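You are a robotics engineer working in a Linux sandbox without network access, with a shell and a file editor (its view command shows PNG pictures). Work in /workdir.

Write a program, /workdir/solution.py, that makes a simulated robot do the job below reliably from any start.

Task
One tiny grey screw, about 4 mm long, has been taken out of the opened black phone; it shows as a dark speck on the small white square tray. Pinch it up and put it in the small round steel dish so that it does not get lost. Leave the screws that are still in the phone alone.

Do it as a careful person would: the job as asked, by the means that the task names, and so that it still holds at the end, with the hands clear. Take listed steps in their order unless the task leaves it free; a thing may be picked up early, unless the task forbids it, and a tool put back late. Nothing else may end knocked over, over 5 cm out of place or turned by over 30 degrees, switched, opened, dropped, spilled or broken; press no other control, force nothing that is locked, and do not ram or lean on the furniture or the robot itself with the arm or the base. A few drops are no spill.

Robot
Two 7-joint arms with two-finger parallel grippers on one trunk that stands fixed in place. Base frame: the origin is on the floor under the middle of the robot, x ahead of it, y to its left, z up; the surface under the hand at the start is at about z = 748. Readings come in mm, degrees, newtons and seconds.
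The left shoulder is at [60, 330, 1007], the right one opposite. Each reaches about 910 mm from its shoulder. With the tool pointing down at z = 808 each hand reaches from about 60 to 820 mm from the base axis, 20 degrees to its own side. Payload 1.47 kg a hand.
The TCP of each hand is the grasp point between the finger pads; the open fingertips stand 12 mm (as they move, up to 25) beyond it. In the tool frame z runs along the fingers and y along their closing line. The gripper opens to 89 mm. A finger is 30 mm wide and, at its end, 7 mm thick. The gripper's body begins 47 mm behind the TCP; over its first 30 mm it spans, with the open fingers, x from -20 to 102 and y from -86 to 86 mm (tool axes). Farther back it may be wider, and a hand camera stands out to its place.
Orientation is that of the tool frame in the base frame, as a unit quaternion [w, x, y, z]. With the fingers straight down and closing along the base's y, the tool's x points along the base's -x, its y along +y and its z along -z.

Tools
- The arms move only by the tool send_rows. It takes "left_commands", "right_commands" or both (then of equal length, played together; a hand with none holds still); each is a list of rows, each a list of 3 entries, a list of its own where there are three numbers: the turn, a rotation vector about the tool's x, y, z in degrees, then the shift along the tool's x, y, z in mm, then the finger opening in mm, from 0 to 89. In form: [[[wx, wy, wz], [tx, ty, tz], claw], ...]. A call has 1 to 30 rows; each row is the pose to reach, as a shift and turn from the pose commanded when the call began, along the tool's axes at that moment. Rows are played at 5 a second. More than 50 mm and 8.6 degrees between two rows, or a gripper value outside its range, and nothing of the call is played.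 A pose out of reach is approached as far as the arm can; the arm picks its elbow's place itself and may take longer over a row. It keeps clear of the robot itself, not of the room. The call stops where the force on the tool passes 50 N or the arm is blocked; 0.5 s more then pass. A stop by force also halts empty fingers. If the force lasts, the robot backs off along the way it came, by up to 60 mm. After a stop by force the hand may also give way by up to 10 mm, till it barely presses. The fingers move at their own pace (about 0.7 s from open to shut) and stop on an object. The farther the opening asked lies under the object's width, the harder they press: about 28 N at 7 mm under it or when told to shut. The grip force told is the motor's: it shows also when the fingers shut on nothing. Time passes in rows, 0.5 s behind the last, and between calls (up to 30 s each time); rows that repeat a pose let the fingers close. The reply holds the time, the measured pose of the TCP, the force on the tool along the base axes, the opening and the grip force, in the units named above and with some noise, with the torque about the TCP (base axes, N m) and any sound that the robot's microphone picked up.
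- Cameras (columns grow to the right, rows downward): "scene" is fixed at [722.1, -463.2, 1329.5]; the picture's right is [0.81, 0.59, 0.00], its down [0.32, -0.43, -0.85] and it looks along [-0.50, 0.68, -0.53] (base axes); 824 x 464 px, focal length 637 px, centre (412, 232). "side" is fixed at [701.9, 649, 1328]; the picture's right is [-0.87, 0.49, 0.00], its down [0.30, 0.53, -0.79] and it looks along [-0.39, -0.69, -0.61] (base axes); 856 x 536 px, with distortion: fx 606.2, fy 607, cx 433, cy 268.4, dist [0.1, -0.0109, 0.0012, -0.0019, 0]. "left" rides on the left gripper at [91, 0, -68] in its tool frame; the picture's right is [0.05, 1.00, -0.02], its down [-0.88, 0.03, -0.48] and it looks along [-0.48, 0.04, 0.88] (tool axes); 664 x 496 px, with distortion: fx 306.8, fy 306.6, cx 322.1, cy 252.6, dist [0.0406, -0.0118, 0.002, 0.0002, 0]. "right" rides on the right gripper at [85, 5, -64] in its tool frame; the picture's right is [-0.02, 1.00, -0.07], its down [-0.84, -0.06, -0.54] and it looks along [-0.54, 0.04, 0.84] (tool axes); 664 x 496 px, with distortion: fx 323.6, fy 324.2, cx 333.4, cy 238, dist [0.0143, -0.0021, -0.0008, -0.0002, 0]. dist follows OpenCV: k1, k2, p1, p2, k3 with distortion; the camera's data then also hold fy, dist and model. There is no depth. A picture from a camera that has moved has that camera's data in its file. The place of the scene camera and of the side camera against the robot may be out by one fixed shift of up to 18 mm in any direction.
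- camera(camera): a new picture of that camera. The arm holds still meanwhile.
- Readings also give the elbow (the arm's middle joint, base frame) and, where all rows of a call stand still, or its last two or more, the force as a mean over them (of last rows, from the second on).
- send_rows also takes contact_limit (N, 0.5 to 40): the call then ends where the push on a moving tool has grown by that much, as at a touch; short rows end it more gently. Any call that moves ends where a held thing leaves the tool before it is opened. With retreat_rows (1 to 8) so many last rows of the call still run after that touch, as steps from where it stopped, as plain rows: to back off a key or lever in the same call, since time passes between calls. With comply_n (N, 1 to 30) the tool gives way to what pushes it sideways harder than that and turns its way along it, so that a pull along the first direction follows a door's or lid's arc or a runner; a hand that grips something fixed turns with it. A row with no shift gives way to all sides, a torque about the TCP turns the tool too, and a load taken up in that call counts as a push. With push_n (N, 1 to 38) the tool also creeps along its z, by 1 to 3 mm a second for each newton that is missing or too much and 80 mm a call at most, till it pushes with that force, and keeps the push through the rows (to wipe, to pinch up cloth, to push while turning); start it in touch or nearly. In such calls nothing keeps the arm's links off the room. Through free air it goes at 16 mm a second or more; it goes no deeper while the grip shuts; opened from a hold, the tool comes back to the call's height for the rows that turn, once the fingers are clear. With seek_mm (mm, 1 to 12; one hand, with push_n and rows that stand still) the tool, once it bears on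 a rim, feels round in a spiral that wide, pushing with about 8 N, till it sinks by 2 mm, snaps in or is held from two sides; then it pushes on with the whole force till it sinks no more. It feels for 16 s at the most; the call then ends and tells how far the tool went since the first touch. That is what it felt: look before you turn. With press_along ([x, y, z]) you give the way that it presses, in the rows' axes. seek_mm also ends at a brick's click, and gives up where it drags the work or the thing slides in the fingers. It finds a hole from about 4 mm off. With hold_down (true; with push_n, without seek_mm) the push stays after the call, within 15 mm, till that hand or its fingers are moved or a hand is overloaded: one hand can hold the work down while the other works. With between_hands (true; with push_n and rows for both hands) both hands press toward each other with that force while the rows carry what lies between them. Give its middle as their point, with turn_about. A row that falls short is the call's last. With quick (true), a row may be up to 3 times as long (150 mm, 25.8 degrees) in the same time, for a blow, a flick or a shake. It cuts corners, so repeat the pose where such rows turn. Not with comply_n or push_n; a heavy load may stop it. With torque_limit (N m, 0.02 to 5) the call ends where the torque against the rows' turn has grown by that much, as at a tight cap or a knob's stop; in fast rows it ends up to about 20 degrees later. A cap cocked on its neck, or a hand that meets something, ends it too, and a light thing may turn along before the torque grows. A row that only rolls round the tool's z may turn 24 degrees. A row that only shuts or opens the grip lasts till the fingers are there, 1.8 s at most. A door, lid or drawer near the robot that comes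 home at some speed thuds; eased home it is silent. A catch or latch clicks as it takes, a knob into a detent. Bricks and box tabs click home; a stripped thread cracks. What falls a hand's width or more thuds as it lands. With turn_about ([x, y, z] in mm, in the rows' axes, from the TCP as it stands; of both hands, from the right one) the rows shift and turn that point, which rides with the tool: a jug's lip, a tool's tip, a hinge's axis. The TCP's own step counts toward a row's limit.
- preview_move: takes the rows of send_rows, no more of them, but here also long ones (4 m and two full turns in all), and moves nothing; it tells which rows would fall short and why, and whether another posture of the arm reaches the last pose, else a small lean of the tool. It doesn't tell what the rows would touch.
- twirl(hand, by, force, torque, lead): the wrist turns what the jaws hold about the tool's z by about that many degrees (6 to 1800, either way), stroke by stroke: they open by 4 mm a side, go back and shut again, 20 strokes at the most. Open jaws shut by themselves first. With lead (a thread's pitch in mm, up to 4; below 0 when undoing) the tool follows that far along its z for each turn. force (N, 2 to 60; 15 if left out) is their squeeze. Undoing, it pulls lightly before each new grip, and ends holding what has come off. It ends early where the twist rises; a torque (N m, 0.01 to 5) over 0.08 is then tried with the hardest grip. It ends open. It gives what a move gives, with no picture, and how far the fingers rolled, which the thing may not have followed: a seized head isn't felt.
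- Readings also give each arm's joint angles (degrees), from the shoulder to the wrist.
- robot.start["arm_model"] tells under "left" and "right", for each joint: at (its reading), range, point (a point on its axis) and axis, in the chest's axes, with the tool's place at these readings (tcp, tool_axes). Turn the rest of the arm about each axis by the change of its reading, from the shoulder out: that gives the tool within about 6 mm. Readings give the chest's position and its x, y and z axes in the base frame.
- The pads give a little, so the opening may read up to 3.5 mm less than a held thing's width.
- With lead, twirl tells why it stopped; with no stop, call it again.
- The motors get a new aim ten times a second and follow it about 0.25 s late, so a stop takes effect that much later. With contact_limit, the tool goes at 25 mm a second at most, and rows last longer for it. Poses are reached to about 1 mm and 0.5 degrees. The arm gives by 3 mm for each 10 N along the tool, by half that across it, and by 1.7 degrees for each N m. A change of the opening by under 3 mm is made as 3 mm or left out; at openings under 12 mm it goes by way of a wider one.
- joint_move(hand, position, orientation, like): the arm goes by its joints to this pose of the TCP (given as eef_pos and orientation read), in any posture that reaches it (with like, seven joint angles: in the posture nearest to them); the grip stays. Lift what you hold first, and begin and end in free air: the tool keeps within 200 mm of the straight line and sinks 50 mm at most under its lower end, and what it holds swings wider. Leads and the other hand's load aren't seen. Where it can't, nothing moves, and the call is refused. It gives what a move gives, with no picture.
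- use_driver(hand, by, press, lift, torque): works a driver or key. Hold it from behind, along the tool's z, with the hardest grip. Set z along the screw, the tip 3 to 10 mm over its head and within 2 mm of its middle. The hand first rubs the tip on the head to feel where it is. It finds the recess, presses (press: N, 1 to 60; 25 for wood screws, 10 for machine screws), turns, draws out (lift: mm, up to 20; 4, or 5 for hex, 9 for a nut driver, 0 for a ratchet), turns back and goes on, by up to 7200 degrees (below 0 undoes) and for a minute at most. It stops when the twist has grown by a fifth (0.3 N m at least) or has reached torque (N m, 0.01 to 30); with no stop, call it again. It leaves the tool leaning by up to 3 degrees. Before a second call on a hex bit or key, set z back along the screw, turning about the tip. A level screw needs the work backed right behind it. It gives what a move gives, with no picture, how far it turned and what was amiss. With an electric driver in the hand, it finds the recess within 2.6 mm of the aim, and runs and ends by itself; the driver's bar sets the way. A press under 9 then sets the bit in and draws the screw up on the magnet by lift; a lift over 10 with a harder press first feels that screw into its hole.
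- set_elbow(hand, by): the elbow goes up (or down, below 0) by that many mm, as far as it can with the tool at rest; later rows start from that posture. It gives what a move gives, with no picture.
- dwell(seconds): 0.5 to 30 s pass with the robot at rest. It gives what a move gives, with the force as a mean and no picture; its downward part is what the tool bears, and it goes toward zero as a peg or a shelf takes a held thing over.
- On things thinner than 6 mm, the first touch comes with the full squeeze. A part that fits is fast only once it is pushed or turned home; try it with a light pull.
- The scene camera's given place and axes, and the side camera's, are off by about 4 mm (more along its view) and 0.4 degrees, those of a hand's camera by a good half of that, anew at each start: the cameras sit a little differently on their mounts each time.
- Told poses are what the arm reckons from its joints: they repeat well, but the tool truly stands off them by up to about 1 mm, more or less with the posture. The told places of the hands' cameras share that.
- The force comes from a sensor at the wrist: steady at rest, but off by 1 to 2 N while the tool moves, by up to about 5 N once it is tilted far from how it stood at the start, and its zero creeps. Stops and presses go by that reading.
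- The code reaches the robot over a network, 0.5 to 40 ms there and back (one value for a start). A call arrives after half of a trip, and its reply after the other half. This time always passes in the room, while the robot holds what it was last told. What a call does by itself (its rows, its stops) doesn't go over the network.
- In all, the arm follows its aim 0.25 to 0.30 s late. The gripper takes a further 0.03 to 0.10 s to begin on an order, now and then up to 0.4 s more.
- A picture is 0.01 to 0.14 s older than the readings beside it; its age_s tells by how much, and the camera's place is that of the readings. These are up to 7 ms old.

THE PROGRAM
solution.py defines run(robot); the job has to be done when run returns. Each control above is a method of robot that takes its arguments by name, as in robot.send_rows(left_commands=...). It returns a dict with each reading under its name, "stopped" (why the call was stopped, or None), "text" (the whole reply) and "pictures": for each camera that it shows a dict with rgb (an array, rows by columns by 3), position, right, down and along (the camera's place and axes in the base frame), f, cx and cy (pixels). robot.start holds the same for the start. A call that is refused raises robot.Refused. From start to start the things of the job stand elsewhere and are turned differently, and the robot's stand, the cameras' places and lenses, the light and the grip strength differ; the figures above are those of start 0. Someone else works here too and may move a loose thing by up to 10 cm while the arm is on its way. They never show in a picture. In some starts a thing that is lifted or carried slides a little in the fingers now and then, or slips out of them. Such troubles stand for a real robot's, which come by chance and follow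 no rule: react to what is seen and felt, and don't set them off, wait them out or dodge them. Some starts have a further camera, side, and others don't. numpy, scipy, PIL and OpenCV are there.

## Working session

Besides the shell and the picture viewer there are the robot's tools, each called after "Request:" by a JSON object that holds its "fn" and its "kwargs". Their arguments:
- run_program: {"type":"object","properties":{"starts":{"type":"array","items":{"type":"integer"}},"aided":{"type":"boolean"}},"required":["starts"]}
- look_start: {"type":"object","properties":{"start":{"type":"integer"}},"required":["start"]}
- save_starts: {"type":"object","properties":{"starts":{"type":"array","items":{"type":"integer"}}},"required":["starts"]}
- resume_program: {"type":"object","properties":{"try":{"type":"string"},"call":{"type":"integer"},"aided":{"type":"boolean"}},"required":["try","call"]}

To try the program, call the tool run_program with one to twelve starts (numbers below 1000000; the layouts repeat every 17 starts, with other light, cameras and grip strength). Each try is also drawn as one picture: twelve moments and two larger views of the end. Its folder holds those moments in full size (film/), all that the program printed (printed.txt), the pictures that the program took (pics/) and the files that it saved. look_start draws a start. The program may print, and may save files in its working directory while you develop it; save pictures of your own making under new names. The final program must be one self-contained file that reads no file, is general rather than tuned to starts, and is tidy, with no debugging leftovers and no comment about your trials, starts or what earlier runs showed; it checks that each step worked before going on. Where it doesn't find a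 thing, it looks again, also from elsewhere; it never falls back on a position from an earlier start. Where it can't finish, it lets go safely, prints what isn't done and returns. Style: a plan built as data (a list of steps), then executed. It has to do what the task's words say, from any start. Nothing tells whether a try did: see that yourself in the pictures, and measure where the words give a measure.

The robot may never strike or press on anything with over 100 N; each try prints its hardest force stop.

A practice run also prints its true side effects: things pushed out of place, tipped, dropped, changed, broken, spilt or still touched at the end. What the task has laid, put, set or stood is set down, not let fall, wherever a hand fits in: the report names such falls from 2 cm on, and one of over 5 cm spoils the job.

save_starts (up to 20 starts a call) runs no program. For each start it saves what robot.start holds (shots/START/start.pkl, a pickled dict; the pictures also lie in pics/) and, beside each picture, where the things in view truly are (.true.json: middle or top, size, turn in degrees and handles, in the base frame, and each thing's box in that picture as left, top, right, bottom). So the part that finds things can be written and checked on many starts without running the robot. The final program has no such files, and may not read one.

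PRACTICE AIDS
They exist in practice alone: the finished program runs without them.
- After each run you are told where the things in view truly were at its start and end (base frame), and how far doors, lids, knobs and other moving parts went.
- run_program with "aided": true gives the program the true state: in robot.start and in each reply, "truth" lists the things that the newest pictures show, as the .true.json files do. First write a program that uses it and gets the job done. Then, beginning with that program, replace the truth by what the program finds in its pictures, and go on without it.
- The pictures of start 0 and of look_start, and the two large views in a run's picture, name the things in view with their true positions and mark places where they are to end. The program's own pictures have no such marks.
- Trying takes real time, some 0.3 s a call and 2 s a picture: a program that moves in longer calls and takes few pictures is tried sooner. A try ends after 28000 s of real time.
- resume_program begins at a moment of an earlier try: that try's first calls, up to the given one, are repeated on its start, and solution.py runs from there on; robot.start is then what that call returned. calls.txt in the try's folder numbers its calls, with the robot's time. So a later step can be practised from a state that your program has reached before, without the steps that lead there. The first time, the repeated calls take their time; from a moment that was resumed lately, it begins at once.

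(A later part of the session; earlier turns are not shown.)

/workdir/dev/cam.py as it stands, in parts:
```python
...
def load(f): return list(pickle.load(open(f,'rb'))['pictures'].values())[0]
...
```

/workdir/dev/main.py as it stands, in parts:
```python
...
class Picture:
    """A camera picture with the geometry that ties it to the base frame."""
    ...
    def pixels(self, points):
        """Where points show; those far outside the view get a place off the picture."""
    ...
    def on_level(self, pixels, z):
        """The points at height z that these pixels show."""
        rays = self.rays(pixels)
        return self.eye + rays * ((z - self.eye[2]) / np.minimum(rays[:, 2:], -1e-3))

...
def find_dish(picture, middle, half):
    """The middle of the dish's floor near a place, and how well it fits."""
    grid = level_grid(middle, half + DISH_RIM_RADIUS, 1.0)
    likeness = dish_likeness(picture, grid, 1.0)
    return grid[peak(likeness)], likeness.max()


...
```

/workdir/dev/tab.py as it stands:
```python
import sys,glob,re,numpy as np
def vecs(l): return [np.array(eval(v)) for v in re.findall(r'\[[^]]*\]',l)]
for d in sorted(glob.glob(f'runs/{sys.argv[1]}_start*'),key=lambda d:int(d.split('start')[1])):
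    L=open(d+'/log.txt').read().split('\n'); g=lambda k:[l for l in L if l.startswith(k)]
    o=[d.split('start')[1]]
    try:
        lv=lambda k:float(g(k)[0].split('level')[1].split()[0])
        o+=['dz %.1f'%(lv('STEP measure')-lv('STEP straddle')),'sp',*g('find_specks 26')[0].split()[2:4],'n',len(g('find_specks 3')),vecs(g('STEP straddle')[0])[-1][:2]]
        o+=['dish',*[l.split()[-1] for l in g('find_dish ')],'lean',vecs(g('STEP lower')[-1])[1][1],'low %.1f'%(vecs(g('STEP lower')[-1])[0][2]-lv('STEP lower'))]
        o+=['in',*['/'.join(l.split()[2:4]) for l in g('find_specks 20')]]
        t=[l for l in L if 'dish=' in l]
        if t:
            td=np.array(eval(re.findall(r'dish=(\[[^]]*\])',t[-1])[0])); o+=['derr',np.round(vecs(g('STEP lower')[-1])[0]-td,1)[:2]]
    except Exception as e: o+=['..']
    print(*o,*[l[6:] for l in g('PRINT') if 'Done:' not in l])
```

Request:
{"fn": "run_program", "kwargs": {"starts": [204,205,206,207,208,209,210,211,212]}}

```text
start 204: the program ran to its end; ended at 59 s after 40 calls; force stops 0; side effects: none; picture: runs/022_start204/film.png
truly, at the start (base frame, mm): screw dish middle [573.0, 278.0, 755.0], turned 82.0 degrees; battery tray middle [322.0, -83.0, 749.0], turned 89.0 degrees; bottle cap middle [607.0, 471.0, 884.0], turned 141.0 degrees; back cover middle [662.0, -69.0, 753.0], turned -142.0 degrees; wrist strap middle [638.0, -166.0, 755.0], its own corners [[700.0, -195.0, 751.0], [706.0, -174.0, 751.0], [706.0, -174.0, 750.0], [700.0, -195.0, 750.0]], 61% lying open; wrist strap middle [627.0, -188.0, 757.0], its own corners [[699.0, -202.0, 756.0], [700.0, -182.0, 756.0], [700.0, -182.0, 754.0], [699.0, -202.0, 754.0]], 54% lying open; key tag middle [646.0, -195.0,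 750.0], turned to -0.3 degrees (shut -85.0, open 85.0); distilled water bottle middle [607.0, 471.0, 817.0], turned 141.0 degrees; key ring middle [710.0, -191.0, 751.0], turned 85.0 degrees; black screwdriver middle [721.0, 85.0, 756.0], turned -123.0 degrees; phone middle [580.0, -374.0, 789.0], turned 141.0 degrees; blue star screwdriver middle [674.0, 228.0, 755.0], turned 172.0 degrees; blue cross screwdriver middle [685.0, 297.0, 755.0], turned 142.0 degrees; phone middle [590.0, -376.0, 788.0], turned 141.0 degrees; long brush middle [696.0, 175.0, 754.0], turned 8.0 degrees; speaker cover middle [795.0, -71.0, 755.0], turned -47.0 degrees
truly, at the end (base frame, mm): loose screw middle [573.0, 281.0, 754.0], turned 172.0 degrees; screw dish middle [574.0, 279.0, 755.0], turned 84.0 degrees; blue star screwdriver middle [674.0, 228.0, 755.0], turned 172.0 degrees; blue cross screwdriver middle [685.0, 297.0, 755.0], turned 142.0 degrees; orange screwdriver middle [683.0, 244.0, 754.0], turned 173.0 degrees; long brush middle [696.0, 175.0, 754.0], turned 8.0 degrees; swivel cap middle [733.0, 260.0, 755.0], turned to -0.0 degrees (shut 0.0, open 360.0); swivel cap middle [734.0, 221.0, 755.0], turned to 0.0 degrees (shut 0.0, open 360.0); bottle cap middle [607.0, 471.0, 884.0], turned 141.0 degrees; swivel cap middle [761.0, 145.0, 756.0], turned to 0.0 degrees (shut 0.0, open 360.0); black screwdriver middle [721.0, 85.0, 756.0], turned -123.0 degrees; distilled water bottle middle [607.0, 471.0, 817.0], turned 141.0 degrees; paint brush middle [857.0, 230.0, 755.0], turned -177.0 degrees; antistatic brush middle [880.0, 302.0, 754.0], turned 179.0 degrees; tweezer leg middle [854.0, 107.0, 753.0], turned to -0.0 degrees (shut 0.0, open 4.0); tweezers middle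 [860.0, 101.0, 750.0], turned -29.0 degrees
truly, parts that move: key tag turns from -85 (shut) to 85 (open) degrees: -0.3 at the start, -0.3 to -0.3 on the way, -0.3 at the end; swivel cap turns from 0 (shut) to 360 (open) degrees: -0 at the start, -0 to -0 on the way, -0 at the end; swivel cap turns from 0 (shut) to 360 (open) degrees: 0 at the start, 0 to 0 on the way, 0 at the end; swivel cap turns from 0 (shut) to 360 (open) degrees: 0 at the start, 0 to 0 on the way, 0 at the end; start key slides from 0 (shut) to 2 (open) mm: -0 at the start, -0 to -0 on the way, -0 at the end; paper tray door turns from 0 (shut) to 88 (open) degrees: 0 at the start, 0 to 0 on the way, 0 at the end; tweezer leg turns from 0 (shut) to 4 (open) degrees: -0 at the start, -0 to -0 on the way, -0 at the end
Done: the screw is in the dish.

start 205: the program ran to its end; ended at 55 s after 38 calls; force stops 0; side effects: none; picture: runs/022_start205/film.png
truly, at the start (base frame, mm): screw dish middle [619.0, -47.0, 765.0], turned -149.0 degrees; battery tray middle [359.0, -59.0, 759.0], turned 96.0 degrees; phone middle [676.0, -287.0, 798.0], turned 141.0 degrees; phone middle [684.0, -293.0, 799.0], turned 141.0 degrees; phone middle [694.0, -295.0, 798.0], turned 139.0 degrees; phone middle [701.0, -302.0, 799.0], turned 135.0 degrees; back cover middle [725.0, 1.0, 762.0], turned -135.0 degrees; phone frame middle [711.0, -304.0, 798.0], turned 139.0 degrees; long brush middle [728.0, 247.0, 764.0], turned 15.0 degrees; phone middle [723.0, -306.0, 795.0], turned 139.0 degrees; black screwdriver middle [788.0, 142.0, 766.0], turned -78.0 degrees; swivel cap middle [773.0, 213.0, 766.0], turned to 0.0 degrees (shut 0.0, open 360.0); orange screwdriver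 middle [708.0, 293.0, 764.0], turned -168.0 degrees; phone middle [734.0, -304.0, 793.0], turned 139.0 degrees; phone middle [738.0, -312.0, 799.0], turned 137.0 degrees; blue cross screwdriver middle [693.0, 339.0, 765.0], turned -176.0 degrees
truly, at the end (base frame, mm): screw dish middle [620.0, -49.0, 765.0], turned -150.0 degrees; wrist strap middle [706.0, -121.0, 767.0], its own corners [[779.0, -125.0, 766.0], [777.0, -106.0, 765.0], [777.0, -106.0, 764.0], [779.0, -125.0, 764.0]], 54% lying open; wrist strap middle [714.0, -98.0, 765.0], its own corners [[780.0, -118.0, 761.0], [783.0, -97.0, 761.0], [783.0, -97.0, 760.0], [780.0, -118.0, 760.0]], 61% lying open; key tag middle [726.0, -125.0, 760.0], turned to -0.3 degrees (shut -85.0, open 85.0); back cover middle [725.0, 1.0, 762.0], turned -135.0 degrees; key ring middle [789.0, -113.0, 761.0], turned 92.0 degrees; phone middle [676.0, -287.0, 798.0], turned 141.0 degrees; phone middle [684.0, -293.0, 799.0], turned 141.0 degrees; phone middle [694.0, -295.0, 798.0], turned 139.0 degrees; phone middle [701.0, -302.0, 799.0], turned 135.0 degrees; phone frame middle [711.0, -304.0, 798.0], turned 139.0 degrees; phone middle [723.0, -306.0, 795.0], turned 139.0 degrees; phone middle [734.0, -304.0, 793.0], turned 139.0 degrees; bottle cap middle [548.0, 559.0, 894.0], turned 96.0 degrees; phone middle [738.0, -312.0, 799.0], turned 137.0 degrees; phone screen middle [743.0, -314.0, 799.0], turned 136.0 degrees
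truly, parts that move: swivel cap turns from 0 (shut) to 360 (open) degrees: 0 at the start, 0 to 0 on the way, 0 at the end; swabs drawer slides from 0 (shut) to 90 (open) mm: -0 at the start, -0 to -0 on the way, -0 at the end; batteries drawer slides from 0 (shut) to 90 (open) mm: 0 at the start, 0 to 0 on the way, 0 at the end; cameras drawer slides from 0 (shut) to 90 (open) mm: 0 at the start, 0 to 0 on the way, 0 at the end; boards drawer slides from 0 (shut) to 90 (open) mm: 0 at the start, 0 to 0 on the way, 0 at the end; keys drawer slides from 0 (shut) to 90 (open) mm: -0 at the start, -0 to -0 on the way, -0 at the end; speakers drawer slides from 0 (shut) to 90 (open) mm: 0 at the start, 0 to 0 on the way, 0 at the end; bath lid turns from 0 (shut) to 100 (open) degrees: -0 at the start, -0 to -0 on the way, -0 at the end
Done: the screw is in the dish.

start 206: the program ran to its end; ended at 77 s after 58 calls; force stops 0; side effects: none; picture: runs/022_start206/film.png
truly, at the start (base frame, mm): screw dish middle [534.0, 31.0, 763.0], turned 71.0 degrees; wrist strap middle [622.0, -185.0, 764.0], its own corners [[694.0, -200.0, 763.0], [695.0, -180.0, 763.0], [695.0, -180.0, 762.0], [694.0, -200.0, 762.0]], 54% lying open; wrist strap middle [634.0, -164.0, 763.0], its own corners [[696.0, -193.0, 759.0], [702.0, -173.0, 759.0], [702.0, -173.0, 757.0], [696.0, -193.0, 757.0]], 61% lying open; battery tray middle [417.0, 117.0, 756.0], turned 88.0 degrees; phone middle [545.0, -373.0, 795.0], turned 152.0 degrees; key tag middle [642.0, -193.0, 758.0], turned to -0.3 degrees (shut -85.0, open 85.0); phone middle [555.0, -378.0, 796.0], turned 152.0 degrees; phone middle [565.0, -377.0, 796.0], turned 152.0 degrees; phone middle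 [574.0, -381.0, 796.0], turned 152.0 degrees; bottle cap middle [574.0, 472.0, 891.0], turned 83.0 degrees; phone frame middle [584.0, -381.0, 796.0], turned 152.0 degrees; back cover middle [659.0, -67.0, 760.0], turned -143.0 degrees; phone middle [596.0, -380.0, 792.0], turned 152.0 degrees; phone middle [606.0, -375.0, 791.0], turned 152.0 degrees; phone middle [613.0, -382.0, 797.0], turned 152.0 degrees; phone screen middle [618.0, -382.0, 795.0], turned 151.0 degrees
truly, at the end (base frame, mm): loose screw middle [532.0, 30.0, 762.0], turned 145.0 degrees; screw dish middle [534.0, 30.0, 763.0], turned 71.0 degrees; swivel cap middle [678.0, 129.0, 763.0], turned to 0.0 degrees (shut 0.0, open 360.0); black screwdriver middle [715.0, 67.0, 763.0], turned -60.0 degrees; battery tray middle [417.0, 116.0, 756.0], turned 88.0 degrees; back cover middle [659.0, -67.0, 760.0], turned -143.0 degrees; long brush middle [697.0, 176.0, 762.0], turned 7.0 degrees; orange screwdriver middle [662.0, 243.0, 762.0], turned 157.0 degrees; tweezer leg middle [778.0, 126.0, 761.0], turned to -0.0 degrees (shut 0.0, open 4.0); wrist strap middle [634.0, -164.0, 763.0], its own corners [[696.0, -193.0, 759.0], [702.0, -173.0, 759.0], [702.0, -173.0, 757.0], [696.0, -193.0, 757.0]], 61% lying open; blue star screwdriver middle [696.0, 257.0, 762.0], turned 178.0 degrees; wrist strap middle [622.0, -185.0, 764.0], its own corners [[694.0, -200.0, 763.0], [695.0, -180.0, 763.0], [695.0, -180.0, 762.0], [694.0, -200.0, 762.0]], 54% lying open; key tag middle [642.0, -193.0, 758.0], turned to -0.3 degrees (shut -85.0, open 85.0); blue cross screwdriver middle [672.0, 309.0, 762.0], turned 180.0 degrees; swivel cap middle [757.0, 255.0, 762.0], turned to 0.0 degrees (shut 0.0, open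 360.0); phone middle [545.0, -373.0, 795.0], turned 152.0 degrees
truly, parts that move: key tag turns from -85 (shut) to 85 (open) degrees: -0.3 at the start, -0.3 to -0.3 on the way, -0.3 at the end; swivel cap turns from 0 (shut) to 360 (open) degrees: 0 at the start, 0 to 0 on the way, 0 at the end; swivel cap turns from 0 (shut) to 360 (open) degrees: 0 at the start, 0 to 0 on the way, 0 at the end; swivel cap turns from 0 (shut) to 360 (open) degrees: -0 at the start, -0 to -0 on the way, -0 at the end; swivel cap turns from 0 (shut) to 360 (open) degrees: 0 at the start, 0 to 0 on the way, 0 at the end; tweezer leg turns from 0 (shut) to 4 (open) degrees: -0 at the start, -0 to -0 on the way, -0 at the end
Done: the screw is in the dish.

start 207: the program ran to its end; ended at 57 s after 38 calls; force stops 0; side effects: none; picture: runs/022_start207/film.png
truly, at the start (base frame, mm): screw dish middle [787.0, 92.0, 765.0], turned -55.0 degrees; battery tray middle [465.0, -121.0, 758.0], turned 97.0 degrees; bottle cap middle [568.0, 477.0, 893.0], turned 64.0 degrees; distilled water bottle middle [568.0, 477.0, 827.0], turned 64.0 degrees; phone middle [765.0, -314.0, 797.0], turned 136.0 degrees; wrist strap middle [791.0, -181.0, 766.0], its own corners [[865.0, -185.0, 765.0], [863.0, -165.0, 765.0], [863.0, -165.0, 763.0], [865.0, -185.0, 763.0]], 54% lying open; phone middle [772.0, -322.0, 798.0], turned 136.0 degrees; wrist strap middle [800.0, -158.0, 764.0], its own corners [[865.0, -178.0, 760.0], [868.0, -156.0, 760.0], [868.0, -157.0, 759.0], [865.0, -178.0, 759.0]], 61% lying open; blue cross screwdriver middle [752.0, 291.0, 764.0], turned -134.0 degrees; phone middle [782.0, -326.0, 798.0], turned 136.0 degrees
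truly, at the end (base frame, mm): loose screw middle [780.0, 88.0, 764.0], turned 75.0 degrees; screw dish middle [787.0, 92.0, 765.0], turned -55.0 degrees; swivel cap middle [861.0, 171.0, 765.0], turned to 0.0 degrees (shut 0.0, open 360.0); black screwdriver middle [883.0, 102.0, 765.0], turned -72.0 degrees; long brush middle [834.0, 196.0, 763.0], turned 4.0 degrees; orange screwdriver middle [769.0, 235.0, 764.0], turned -165.0 degrees; blue star screwdriver middle [787.0, 276.0, 764.0], turned -160.0 degrees; tweezer leg middle [952.0, 150.0, 763.0], turned to -0.0 degrees (shut 0.0, open 4.0); tweezers middle [960.0, 148.0, 759.0], turned 4.0 degrees; blue cross screwdriver middle [752.0, 291.0, 764.0], turned -134.0 degrees; swivel cap middle [844.0, 297.0, 764.0], turned to 0.0 degrees (shut 0.0, open 360.0); back cover middle [809.0, -59.0, 762.0], turned -134.0 degrees; paint brush middle [961.0, 265.0, 764.0], turned -169.0 degrees; swivel cap middle [795.0, 335.0, 764.0], turned to -0.0 degrees (shut 0.0, open 360.0); rubber bung middle [910.0, 305.0, 759.0], turned 71.0 degrees; phone battery middle [974.0, 6.0, 764.0], turned -40.0 degrees
truly, parts that move: key tag turns from -85 (shut) to 85 (open) degrees: -0.3 at the start, -0.3 to -0.3 on the way, -0.3 at the end; swivel cap turns from 0 (shut) to 360 (open) degrees: 0 at the start, 0 to 0 on the way, 0 at the end; tweezer leg turns from 0 (shut) to 4 (open) degrees: -0 at the start, -0 to -0 on the way, -0 at the end; swivel cap turns from 0 (shut) to 360 (open) degrees: 0 at the start, 0 to 0 on the way, 0 at the end; swivel cap turns from 0 (shut) to 360 (open) degrees: -0 at the start, -0 to -0 on the way, -0 at the end
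Done: the screw is in the dish.

start 208: the program ran to its end; ended at 59 s after 39 calls; force stops 0; side effects: none; picture: runs/022_start208/film.png
truly, at the start (base frame, mm): screw dish middle [637.0, 114.0, 750.0], turned -35.0 degrees; orange screwdriver middle [692.0, 268.0, 750.0], turned -165.0 degrees; blue star screwdriver middle [705.0, 299.0, 750.0], turned -174.0 degrees; blue cross screwdriver middle [698.0, 351.0, 750.0], turned -180.0 degrees; long brush middle [718.0, 219.0, 749.0], turned 15.0 degrees; bottle cap middle [577.0, 533.0, 879.0], turned 75.0 degrees; swivel cap middle [765.0, 306.0, 750.0], turned to 0.0 degrees (shut 0.0, open 360.0); swivel cap middle [759.0, 351.0, 750.0], turned to -0.0 degrees (shut 0.0, open 360.0); swivel cap middle [747.0, 159.0, 751.0], turned to 0.0 degrees (shut 0.0, open 360.0); distilled water bottle middle [577.0, 533.0, 813.0], turned 75.0 degrees; battery tray middle [467.0, -37.0, 744.0], turned 96.0 degrees; black screwdriver middle [774.0, 92.0, 751.0], turned -68.0 degrees; paint brush middle [870.0, 295.0, 750.0], turned -170.0 degrees; antistatic brush middle [871.0, 363.0, 749.0], turned 180.0 degrees; paper tray door middle [884.0, 420.0, 806.0], turned to 0.0 degrees (shut 0.0, open 88.0); toner lid middle [873.0, 524.0, 923.0], turned to -0.0 degrees (shut 0.0, open 95.0)
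truly, at the end (base frame, mm): loose screw middle [634.0, 114.0, 750.0], turned 118.0 degrees; screw dish middle [637.0, 114.0, 750.0], turned -35.0 degrees; swivel cap middle [747.0, 159.0, 751.0], turned to 0.0 degrees (shut 0.0, open 360.0); long brush middle [718.0, 219.0, 749.0], turned 15.0 degrees; black screwdriver middle [774.0, 92.0, 751.0], turned -68.0 degrees; orange screwdriver middle [692.0, 268.0, 750.0], turned -165.0 degrees; blue star screwdriver middle [705.0, 299.0, 750.0], turned -174.0 degrees; swivel cap middle [765.0, 306.0, 750.0], turned to 0.0 degrees (shut 0.0, open 360.0); back cover middle [716.0, -27.0, 748.0], turned -135.0 degrees; blue cross screwdriver middle [698.0, 351.0, 750.0], turned -180.0 degrees; swivel cap middle [759.0, 351.0, 750.0], turned to -0.0 degrees (shut 0.0, open 360.0); board cover middle [878.0, 83.0, 751.0], turned -1.0 degrees; paint brush middle [870.0, 295.0, 750.0], turned -170.0 degrees; tweezer leg middle [896.0, 203.0, 749.0], turned to -0.0 degrees (shut 0.0, open 4.0); tweezers middle [903.0, 197.0, 745.0], turned -16.0 degrees; rubber bung middle [818.0, 338.0, 745.0], turned 100.0 degrees
truly, parts that move: swivel cap turns from 0 (shut) to 360 (open) degrees: 0 at the start, 0 to 0 on the way, 0 at the end; swivel cap turns from 0 (shut) to 360 (open) degrees: -0 at the start, -0 to -0 on the way, -0 at the end; swivel cap turns from 0 (shut) to 360 (open) degrees: 0 at the start, 0 to 0 on the way, 0 at the end; paper tray door turns from 0 (shut) to 88 (open) degrees: 0 at the start, 0 to 0 on the way, 0 at the end; toner lid turns from 0 (shut) to 95 (open) degrees: -0 at the start, -0 to -0 on the way, -0 at the end; key tag turns from -85 (shut) to 85 (open) degrees: -0.3 at the start,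 -0.3 to -0.3 on the way, -0.3 at the end; swivel cap turns from 0 (shut) to 360 (open) degrees: 0 at the start, 0 to 0 on the way, 0 at the end; tweezer leg turns from 0 (shut) to 4 (open) degrees: -0 at the start, -0 to -0 on the way, -0 at the end
Done: the screw is in the dish.

start 209: the program ran to its end; ended at 62 s after 42 calls; force stops 0; side effects: none; picture: runs/022_start209/film.png
truly, at the start (base frame, mm): screw dish middle [677.0, 70.0, 765.0], turned -90.0 degrees; battery tray middle [375.0, -69.0, 758.0], turned 84.0 degrees; phone middle [667.0, -310.0, 797.0], turned 107.0 degrees; phone middle [670.0, -320.0, 798.0], turned 107.0 degrees; wrist strap middle [689.0, -199.0, 766.0], its own corners [[760.0, -218.0, 765.0], [762.0, -199.0, 765.0], [762.0, -199.0, 764.0], [760.0, -218.0, 764.0]], 54% lying open; phone middle [678.0, -327.0, 798.0], turned 107.0 degrees; phone middle [682.0, -337.0, 798.0], turned 107.0 degrees; wrist strap middle [702.0, -178.0, 765.0], its own corners [[762.0, -212.0, 761.0], [769.0, -192.0, 761.0], [769.0, -192.0, 759.0], [762.0, -212.0, 759.0]], 61% lying open; phone frame middle [688.0, -344.0, 799.0], turned 107.0 degrees; key tag middle [708.0, -208.0, 760.0], turned to -0.3 degrees (shut -85.0, open 85.0); phone middle [698.0, -352.0, 794.0], turned 107.0 degrees; phone middle [709.0, -356.0, 793.0], turned 107.0 degrees; phone middle [709.0, -366.0, 799.0], turned 107.0 degrees; phone middle [714.0, -377.0, 797.0], turned 107.0 degrees; back cover middle [733.0, -83.0, 762.0], turned -147.0 degrees; bottle cap middle [624.0, 487.0, 893.0], turned 127.0 degrees
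truly, at the end (base frame, mm): loose screw middle [674.0, 72.0, 763.0], turned 154.0 degrees; screw dish middle [678.0, 70.0, 765.0], turned -90.0 degrees; swivel cap middle [779.0, 97.0, 765.0], turned to 0.0 degrees (shut 0.0, open 360.0); black screwdriver middle [804.0, 29.0, 765.0], turned -69.0 degrees; long brush middle [818.0, 173.0, 764.0], turned -18.0 degrees; blue cross screwdriver middle [756.0, 254.0, 764.0], turned 175.0 degrees; blue star screwdriver middle [790.0, 238.0, 764.0], turned 174.0 degrees; swivel cap middle [817.0, 248.0, 764.0], turned to 0.0 degrees (shut 0.0, open 360.0); back cover middle [733.0, -83.0, 762.0], turned -147.0 degrees; swivel cap middle [851.0, 232.0, 764.0], turned to 0.0 degrees (shut 0.0, open 360.0); orange screwdriver middle [798.0, 283.0, 764.0], turned -177.0 degrees; paint brush middle [956.0, 174.0, 764.0], turned 160.0 degrees; open phone middle [914.0, -49.0, 762.0], turned -25.0 degrees; phone battery middle [909.0, -60.0, 764.0], turned -25.0 degrees; wrist strap middle [702.0, -178.0, 765.0], its own corners [[762.0, -212.0, 761.0], [769.0, -192.0, 761.0], [769.0, -192.0, 759.0], [762.0, -212.0, 759.0]], 61% lying open; speaker cover middle [886.0, -108.0, 765.0], turned -25.0 degrees
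truly, parts that move: key tag turns from -85 (shut) to 85 (open) degrees: -0.3 at the start, -0.3 to -0.3 on the way, -0.3 at the end; swivel cap turns from 0 (shut) to 360 (open) degrees: 0 at the start, 0 to 0 on the way, 0 at the end; swivel cap turns from 0 (shut) to 360 (open) degrees: 0 at the start, 0 to 0 on the way, 0 at the end; swivel cap turns from 0 (shut) to 360 (open) degrees: 0 at the start, 0 to 0 on the way, 0 at the end; swivel cap turns from 0 (shut) to 360 (open) degrees: 0 at the start, 0 to 0 on the way, 0 at the end; tweezer leg turns from 0 (shut) to 4 (open) degrees: -0 at the start, -0 to -0 on the way, -0 at the end
Done: the screw is in the dish.

start 210: the program ran to its end; ended at 58 s after 39 calls; force stops 0; side effects: none; picture: runs/022_start210/film.png
truly, at the start (base frame, mm): screw dish middle [653.0, 105.0, 760.0], turned 83.0 degrees; phone middle [696.0, -272.0, 794.0], turned 97.0 degrees; phone middle [693.0, -262.0, 793.0], turned 97.0 degrees; phone middle [702.0, -280.0, 794.0], turned 97.0 degrees; phone middle [705.0, -289.0, 794.0], turned 97.0 degrees; phone frame middle [711.0, -297.0, 794.0], turned 97.0 degrees; phone middle [720.0, -306.0, 790.0], turned 97.0 degrees; phone middle [729.0, -321.0, 795.0], turned 97.0 degrees; phone screen middle [733.0, -325.0, 792.0], turned 96.0 degrees; phone middle [731.0, -311.0, 789.0], turned 97.0 degrees; phone middle [733.0, -333.0, 793.0], turned 97.0 degrees; glitter phone middle [760.0, -385.0, 837.0], turned 118.0 degrees; phone middle [745.0, -351.0, 794.0], turned 97.0 degrees; phone middle [752.0, -336.0, 794.0], turned 97.0 degrees; phone middle [760.0, -351.0, 790.0], turned 97.0 degrees; cardboard box middle [745.0, -372.0, 799.0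], turned 34.0 degrees
truly, at the end (base frame, mm): loose screw middle [652.0, 103.0, 759.0], turned 17.0 degrees; screw dish middle [653.0, 105.0, 760.0], turned 83.0 degrees; black screwdriver middle [754.0, 112.0, 761.0], turned -102.0 degrees; back cover middle [698.0, -36.0, 758.0], turned -139.0 degrees; swivel cap middle [769.0, 182.0, 761.0], turned to 0.0 degrees (shut 0.0, open 360.0); long brush middle [716.0, 210.0, 759.0], turned 12.0 degrees; board cover middle [832.0, 45.0, 761.0], turned 40.0 degrees; orange screwdriver middle [700.0, 260.0, 760.0], turned -178.0 degrees; open phone middle [863.0, 9.0, 757.0], turned 40.0 degrees; wrist strap middle [681.0, -134.0, 760.0], its own corners [[745.0, -159.0, 756.0], [749.0, -138.0, 756.0], [749.0, -138.0, 755.0], [745.0, -159.0, 755.0]], 61% lying open; phone battery middle [871.0, 0.0, 760.0], turned 40.0 degrees; tweezer leg middle [880.0, 143.0, 759.0], turned to -0.0 degrees (shut 0.0, open 4.0); bottle cap middle [554.0, 532.0, 889.0], turned 92.0 degrees; tweezers middle [889.0, 142.0, 755.0], turned 14.0 degrees; wrist strap middle [671.0, -156.0, 762.0], its own corners [[744.0, -166.0, 761.0], [743.0, -146.0, 761.0], [743.0, -146.0, 759.0], [744.0, -166.0, 759.0]], 54% lying open; blue star screwdriver middle [708.0, 291.0, 760.0], turned -177.0 degrees
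truly, parts that move: key tag turns from -85 (shut) to 85 (open) degrees: -0.3 at the start, -0.3 to -0.3 on the way, -0.3 at the end; swivel cap turns from 0 (shut) to 360 (open) degrees: 0 at the start, 0 to 0 on the way, 0 at the end; tweezer leg turns from 0 (shut) to 4 (open) degrees: -0 at the start, -0 to -0 on the way, -0 at the end; swivel cap turns from 0 (shut) to 360 (open) degrees: 0 at the start, 0 to 0 on the way, 0 at the end; swivel cap turns from 0 (shut) to 360 (open) degrees: 0 at the start, 0 to 0 on the way, 0 at the end
Done: the screw is in the dish.

start 211: the program ran to its end; ended at 64 s after 46 calls; force stops 0; side effects: none; picture: runs/022_start211/film.png
truly, at the start (base frame, mm): screw dish middle [751.0, -18.0, 758.0], turned 142.0 degrees; battery tray middle [587.0, -14.0, 752.0], turned 93.0 degrees; bottle cap middle [725.0, 370.0, 886.0], turned 70.0 degrees; distilled water bottle middle [725.0, 370.0, 820.0], turned 70.0 degrees; swabs drawer middle [427.0, 598.0, 873.0], slid to -0.0 (shut 0.0, open 90.0)
truly, at the end (base frame, mm): screw dish middle [750.0, -18.0, 758.0], turned 142.0 degrees; swivel cap middle [845.0, 41.0, 758.0], turned to 0.0 degrees (shut 0.0, open 360.0); black screwdriver middle [891.0, -15.0, 758.0], turned -51.0 degrees; back cover middle [845.0, -165.0, 755.0], turned -138.0 degrees; long brush middle [859.0, 80.0, 757.0], turned 13.0 degrees; swabs drawer middle [427.0, 598.0, 873.0], slid to -0.0 (shut 0.0, open 90.0); battery tray middle [587.0, -14.0, 752.0], turned 93.0 degrees; wrist strap middle [830.0, -264.0, 758.0], its own corners [[894.0, -288.0, 754.0], [898.0, -267.0, 754.0], [898.0, -267.0, 752.0], [894.0, -288.0, 752.0]], 61% lying open; cameras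 drawer middle [427.0, 598.0, 821.0], slid to 0.0 (shut 0.0, open 90.0); orange screwdriver middle [841.0, 148.0, 757.0], turned 178.0 degrees; wrist strap middle [820.0, -287.0, 759.0], its own corners [[893.0, -295.0, 758.0], [892.0, -275.0, 758.0], [892.0, -275.0, 757.0], [893.0, -295.0, 757.0]], 54% lying open; blue star screwdriver middle [850.0, 161.0, 757.0], turned -176.0 degrees; blue cross screwdriver middle [795.0, 183.0, 757.0], turned -175.0 degrees; board cover middle [1010.0, -71.0, 758.0], turned 4.0 degrees; key tag middle [840.0, -292.0, 753.0], turned to -0.3 degrees (shut -85.0, open 85.0); tweezer leg middle [999.0, 37.0, 756.0], turned to -0.0 degrees (shut 0.0, open 4.0)
truly, parts that move: swabs drawer slides from 0 (shut) to 90 (open) mm: -0 at the start, -0 to -0 on the way, -0 at the end; cameras drawer slides from 0 (shut) to 90 (open) mm: 0 at the start, 0 to 0 on the way, 0 at the end; batteries drawer slides from 0 (shut) to 90 (open) mm: 0 at the start, 0 to 0 on the way, 0 at the end; keys drawer slides from 0 (shut) to 90 (open) mm: 0 at the start, 0 to 0 on the way, 0 at the end; boards drawer slides from 0 (shut) to 90 (open) mm: 0 at the start, 0 to 0 on the way, 0 at the end; speakers drawer slides from 0 (shut) to 90 (open) mm: 0 at the start, 0 to 0 on the way, 0 at the end; swivel cap turns from 0 (shut) to 360 (open) degrees: 0 at the start, 0 to 0 on the way, 0 at the end; swivel cap turns from 0 (shut) to 360 (open) degrees: 0 at the start, 0 to 0 on the way, 0 at the end
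Done: the screw is in the dish.

start 212: the program ran to its end; ended at 55 s after 38 calls; force stops 0; side effects: none; picture: runs/022_start212/film.png
truly, at the start (base frame, mm): screw dish middle [559.0, 94.0, 764.0], turned 112.0 degrees; battery tray middle [422.0, 196.0, 757.0], turned 96.0 degrees; bottle cap middle [494.0, 572.0, 892.0], turned 101.0 degrees; distilled water bottle middle [494.0, 572.0, 826.0], turned 101.0 degrees; blue cross screwdriver middle [631.0, 432.0, 763.0], turned 167.0 degrees; long brush middle [688.0, 308.0, 763.0], turned 15.0 degrees; orange screwdriver middle [667.0, 375.0, 763.0], turned -179.0 degrees; blue star screwdriver middle [675.0, 389.0, 763.0], turned -174.0 degrees; swivel cap middle [690.0, 419.0, 763.0], turned to -0.0 degrees (shut 0.0, open 360.0); black screwdriver middle [720.0, 238.0, 764.0], turned -134.0 degrees; phone middle [614.0, -227.0, 796.0], turned 153.0 degrees; phone middle [623.0, -232.0, 797.0], turned 153.0 degrees; swivel cap middle [736.0, 395.0, 763.0], turned to 0.0 degrees (shut 0.0, open 360.0); wrist strap middle [668.0, -60.0, 765.0], its own corners [[742.0, -64.0, 764.0], [740.0, -44.0, 764.0], [740.0, -44.0, 763.0], [742.0, -64.0, 763.0]], 54% lying open; phone middle [634.0, -233.0, 797.0], turned 153.0 degrees; wrist strap middle [677.0, -37.0, 764.0], its own corners [[742.0, -57.0, 760.0], [745.0, -36.0, 760.0], [745.0, -36.0, 758.0], [742.0, -57.0, 758.0]], 61% lying open
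truly, at the end (base frame, mm): loose screw middle [555.0, 93.0, 763.0], turned 93.0 degrees; screw dish middle [558.0, 93.0, 764.0], turned 114.0 degrees; back cover middle [687.0, 62.0, 761.0], turned -135.0 degrees; battery tray middle [422.0, 196.0, 757.0], turned 96.0 degrees; black screwdriver middle [720.0, 238.0, 764.0], turned -134.0 degrees; wrist strap middle [677.0, -37.0, 764.0], its own corners [[742.0, -57.0, 760.0], [745.0, -36.0, 760.0], [745.0, -36.0, 758.0], [742.0, -57.0, 758.0]], 61% lying open; wrist strap middle [668.0, -60.0, 765.0], its own corners [[742.0, -64.0, 764.0], [740.0, -44.0, 764.0], [740.0, -44.0, 763.0], [742.0, -64.0, 763.0]], 54% lying open; long brush middle [688.0, 308.0, 763.0], turned 15.0 degrees; key tag middle [688.0, -65.0, 759.0], turned to -0.3 degrees (shut -85.0, open 85.0); swivel cap middle [771.0, 289.0, 764.0], turned to 0.0 degrees (shut 0.0, open 360.0); key ring middle [751.0, -52.0, 759.0], turned 92.0 degrees; chain link middle [730.0, -73.0, 759.0], turned to 0.1 degrees (shut -85.0, open 85.0); orange screwdriver middle [667.0, 375.0, 763.0], turned -179.0 degrees; board cover middle [847.0, 170.0, 764.0], turned 22.0 degrees; blue star screwdriver middle [675.0, 389.0, 763.0], turned -174.0 degrees; open phone middle [865.0, 126.0, 761.0], turned 22.0 degrees
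truly, parts that move: swivel cap turns from 0 (shut) to 360 (open) degrees: -0 at the start, -0 to -0 on the way, -0 at the end; swivel cap turns from 0 (shut) to 360 (open) degrees: 0 at the start, 0 to 0 on the way, 0 at the end; swivel cap turns from 0 (shut) to 360 (open) degrees: 0 at the start, 0 to 0 on the way, 0 at the end; key tag turns from -85 (shut) to 85 (open) degrees: -0.3 at the start, -0.3 to -0.3 on the way, -0.3 at the end; tweezer leg turns from 0 (shut) to 4 (open) degrees: -0 at the start, -0 to -0 on the way, -0 at the end; swivel cap turns from 0 (shut) to 360 (open) degrees: 0 at the start, 0 to 0 on the way, 0 at the end; chain link turns from -85 (shut) to 85 (open) degrees: 0.1 at the start, 0.1 to 0.1 on the way, 0.1 at the end
Done: the screw is in the dish.
```

```bash
cd /workdir && python dev/tab.py 022
```

```text
204 dz 4.0 sp 0.26 0.14 n 1 [2.2 0.4] dish 0.84 0.83 0.55 0.82 0.76 lean 0.0 low 4.0 in 0.18/0.46 0.20/0.17
205 dz 1.0 sp 0.29 0.09 n 1 [ 3.5 -0.1] dish 0.82 0.85 0.58 0.83 lean 0.0 low 3.9 in 0.38/0.06
206 dz 4.5 sp 0.28 0.14 n 6 [4.  0.4] dish 0.90 0.91 0.59 0.91 lean 0.0 low 3.8 in 0.36/0.02
207 dz 2.6 sp 0.31 0.10 n 1 [2.8 0.4] dish 0.78 0.79 0.48 0.79 lean 20.8 low 3.7 in 0.46/0.09
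208 dz 2.1 sp 0.19 0.36 n 1 [2.9 0.2] dish 0.89 0.88 0.55 0.89 lean 0.0 low 3.7 in 0.32/0.04
209 dz 5.0 sp 0.21 0.17 n 2 [4.3 0.6] dish 0.86 0.86 0.57 0.86 lean 0.0 low 4.1 in 0.30/0.02
210 dz 2.6 sp 0.30 0.10 n 1 [ 2.4 -0. ] dish 0.86 0.86 0.53 0.87 lean 13.2 low 3.6 in 0.54/0.09
211 dz 3.1 sp 0.20 0.15 n 3 [ 3.2 -0. ] dish 0.84 0.82 0.58 0.82 lean 18.7 low 3.5 in 0.62/0.06
212 dz 2.8 sp 0.20 0.21 n 1 [2.1 0.1] dish 0.89 0.88 0.58 0.89 lean 0.0 low 4.1 in 0.53/0.02
```

```bash
cd /workdir && for n in 206 211; do sed -n '/STEP find_screw/,/STEP straddle/p' runs/022_start$n/log.txt | cut -c1-58 | sed 's/ w .*//'; grep "find_specks 26" runs/022_start$n/log.txt; done; cat > dev/ends.py <<'E'
import sys,glob,json,cv2,numpy as np,os
sys.path.insert(0,'/workdir/dev')
from main import *
out=[]
for d in sorted(sum([glob.glob(f'/workdir/runs/{a}_start*') for a in sys.argv[1:]],[])):
    f=sorted(glob.glob(d+'/pics/*.png'))[-1]
    j=json.load(open(f[:-4]+'.json')); j['rgb']=cv2.imread(f)[...,::-1]
    p=Picture(j); mid=p.on_level([[j['cx'],j['cy']]],753.)[0]
    pl,fit=max((find_dish(p,mid+(0,0,dz),110) for dz in(-7,0,7)),key=lambda r:r[1]); u=p.pixels(pl)
    im=cv2.getRectSubPix(p.rgb,(150,150),(float(u[0]),float(u[1]))); im=cv2.resize(im,(230,230),interpolation=cv2.INTER_CUBIC)
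    cv2.putText(im,d.split('start')[1],(3,16),0,0.55,(0,0,255),2); out.append(im)
c=5 if len(out)<=10 else 6
while len(out)%c: out.append(out[0]*0)
cv2.imwrite('/workdir/dev/m.png',np.vstack([np.hstack(out[i:i+c]) for i in range(0,len(out),c)])[...,::-1])
E
python dev/ends.py 022
```

```text
STEP find_screw left tips [457.7, 111.6, 781.7] att [-3.7,
  ROW l 16.60 [418.3, 116.0, 806.1] F 0.40
  ROW l 17.80 [418.4, 115.9, 806.1] F 0.40
  ROW l 24.10 [417.9, 116.2, 790.4] F 0.20
  ROW l 28.00 [418.0, 116.1, 781.7] F 0.60
  CAM 10 left 
find_specks 3 0.12 0.57 [416.4, 116.5, 758.6]
  ROW l 29.20 [418.2, 116.1, 785.5] F 0.10
  ROW l 30.30 [420.1, 115.6, 785.6] F -0.10
  ROW l 32.60 [420.3, 115.5, 781.6] F 1.10
  CAM 11 left 
find_specks 3
  ROW l 33.70 [420.0, 115.8, 785.0] F 0.30
  ROW l 34.80 [421.1, 115.7, 785.2] F 0.40
  ROW l 37.10 [421.1, 115.6, 781.4] F 0.90
  CAM 12 left 
find_specks 3 0.07 1.63 [415.2, 117.2, 758.4]
  ROW l 38.30 [421.1, 115.7, 785.3] F 0.30
  ROW l 39.40 [419.1, 117.1, 785.0] F 0.50
  ROW l 41.60 [419.4, 117.3, 781.4] F 0.30
  CAM 13 left 
find_specks 3 0.12 0.84 [416.3, 116.7, 758.4]
  ROW l 42.80 [419.0, 117.0, 785.7] F 0.30
  ROW l 43.90 [419.9, 115.6, 785.4] F 0.20
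  ROW l 46.10 [419.8, 115.7, 781.5] F 0.90
  CAM 14 left 
find_specks 3 0.07 1.62 [415.9, 116.9, 758.5]
  ROW l 47.30 [420.0, 117.0, 785.4] F 0.20
  ROW l 48.40 [419.8, 115.8, 785.4] F 0.00
  ROW l 50.70 [419.7, 116.1, 781.6] F 0.70
  CAM 15 left 
find_specks 3
STEP straddle left tips [419.8, 116.0, 756.5] att [-5.8, 0
find_specks 26 0.28 0.14 [414.3, 116.9, 763.0]
STEP find_screw right tips [627.9, -10.1, 772.9] att [4.4,
  ROW r 16.60 [587.8, -15.0, 798.4] F -0.40
  ROW r 17.70 [588.2, -13.5, 798.2] F 0.40
  ROW r 24.10 [588.0, -13.4, 782.1] F 0.10
  ROW r 27.60 [588.1, -13.2, 776.1] F 0.60
  CAM 10 right 
find_specks 3 0.13 0.61 [586.5, -14.0, 753.1]
  ROW r 28.70 [588.0, -13.2, 780.4] F -0.50
  ROW r 29.90 [590.9, -13.9, 780.4] F -0.50
  ROW r 32.30 [590.7, -13.9, 776.1] F 0.20
  CAM 11 right 
find_specks 3 0.07 1.72 [585.0, -13.9, 753.1]
  ROW r 33.50 [590.7, -14.0, 780.4] F -0.30
  ROW r 34.60 [589.3, -13.4, 780.5] F -0.40
  ROW r 36.90 [589.3, -13.7, 776.1] F 0.20
  CAM 12 right 
find_specks 3 0.09 1.09 [586.2, -14.1, 753.1]
STEP straddle right tips [589.3, -13.7, 751.1] att [5.9, 0
find_specks 26 0.20 0.15 [584.5, -14.5, 756.2]
```

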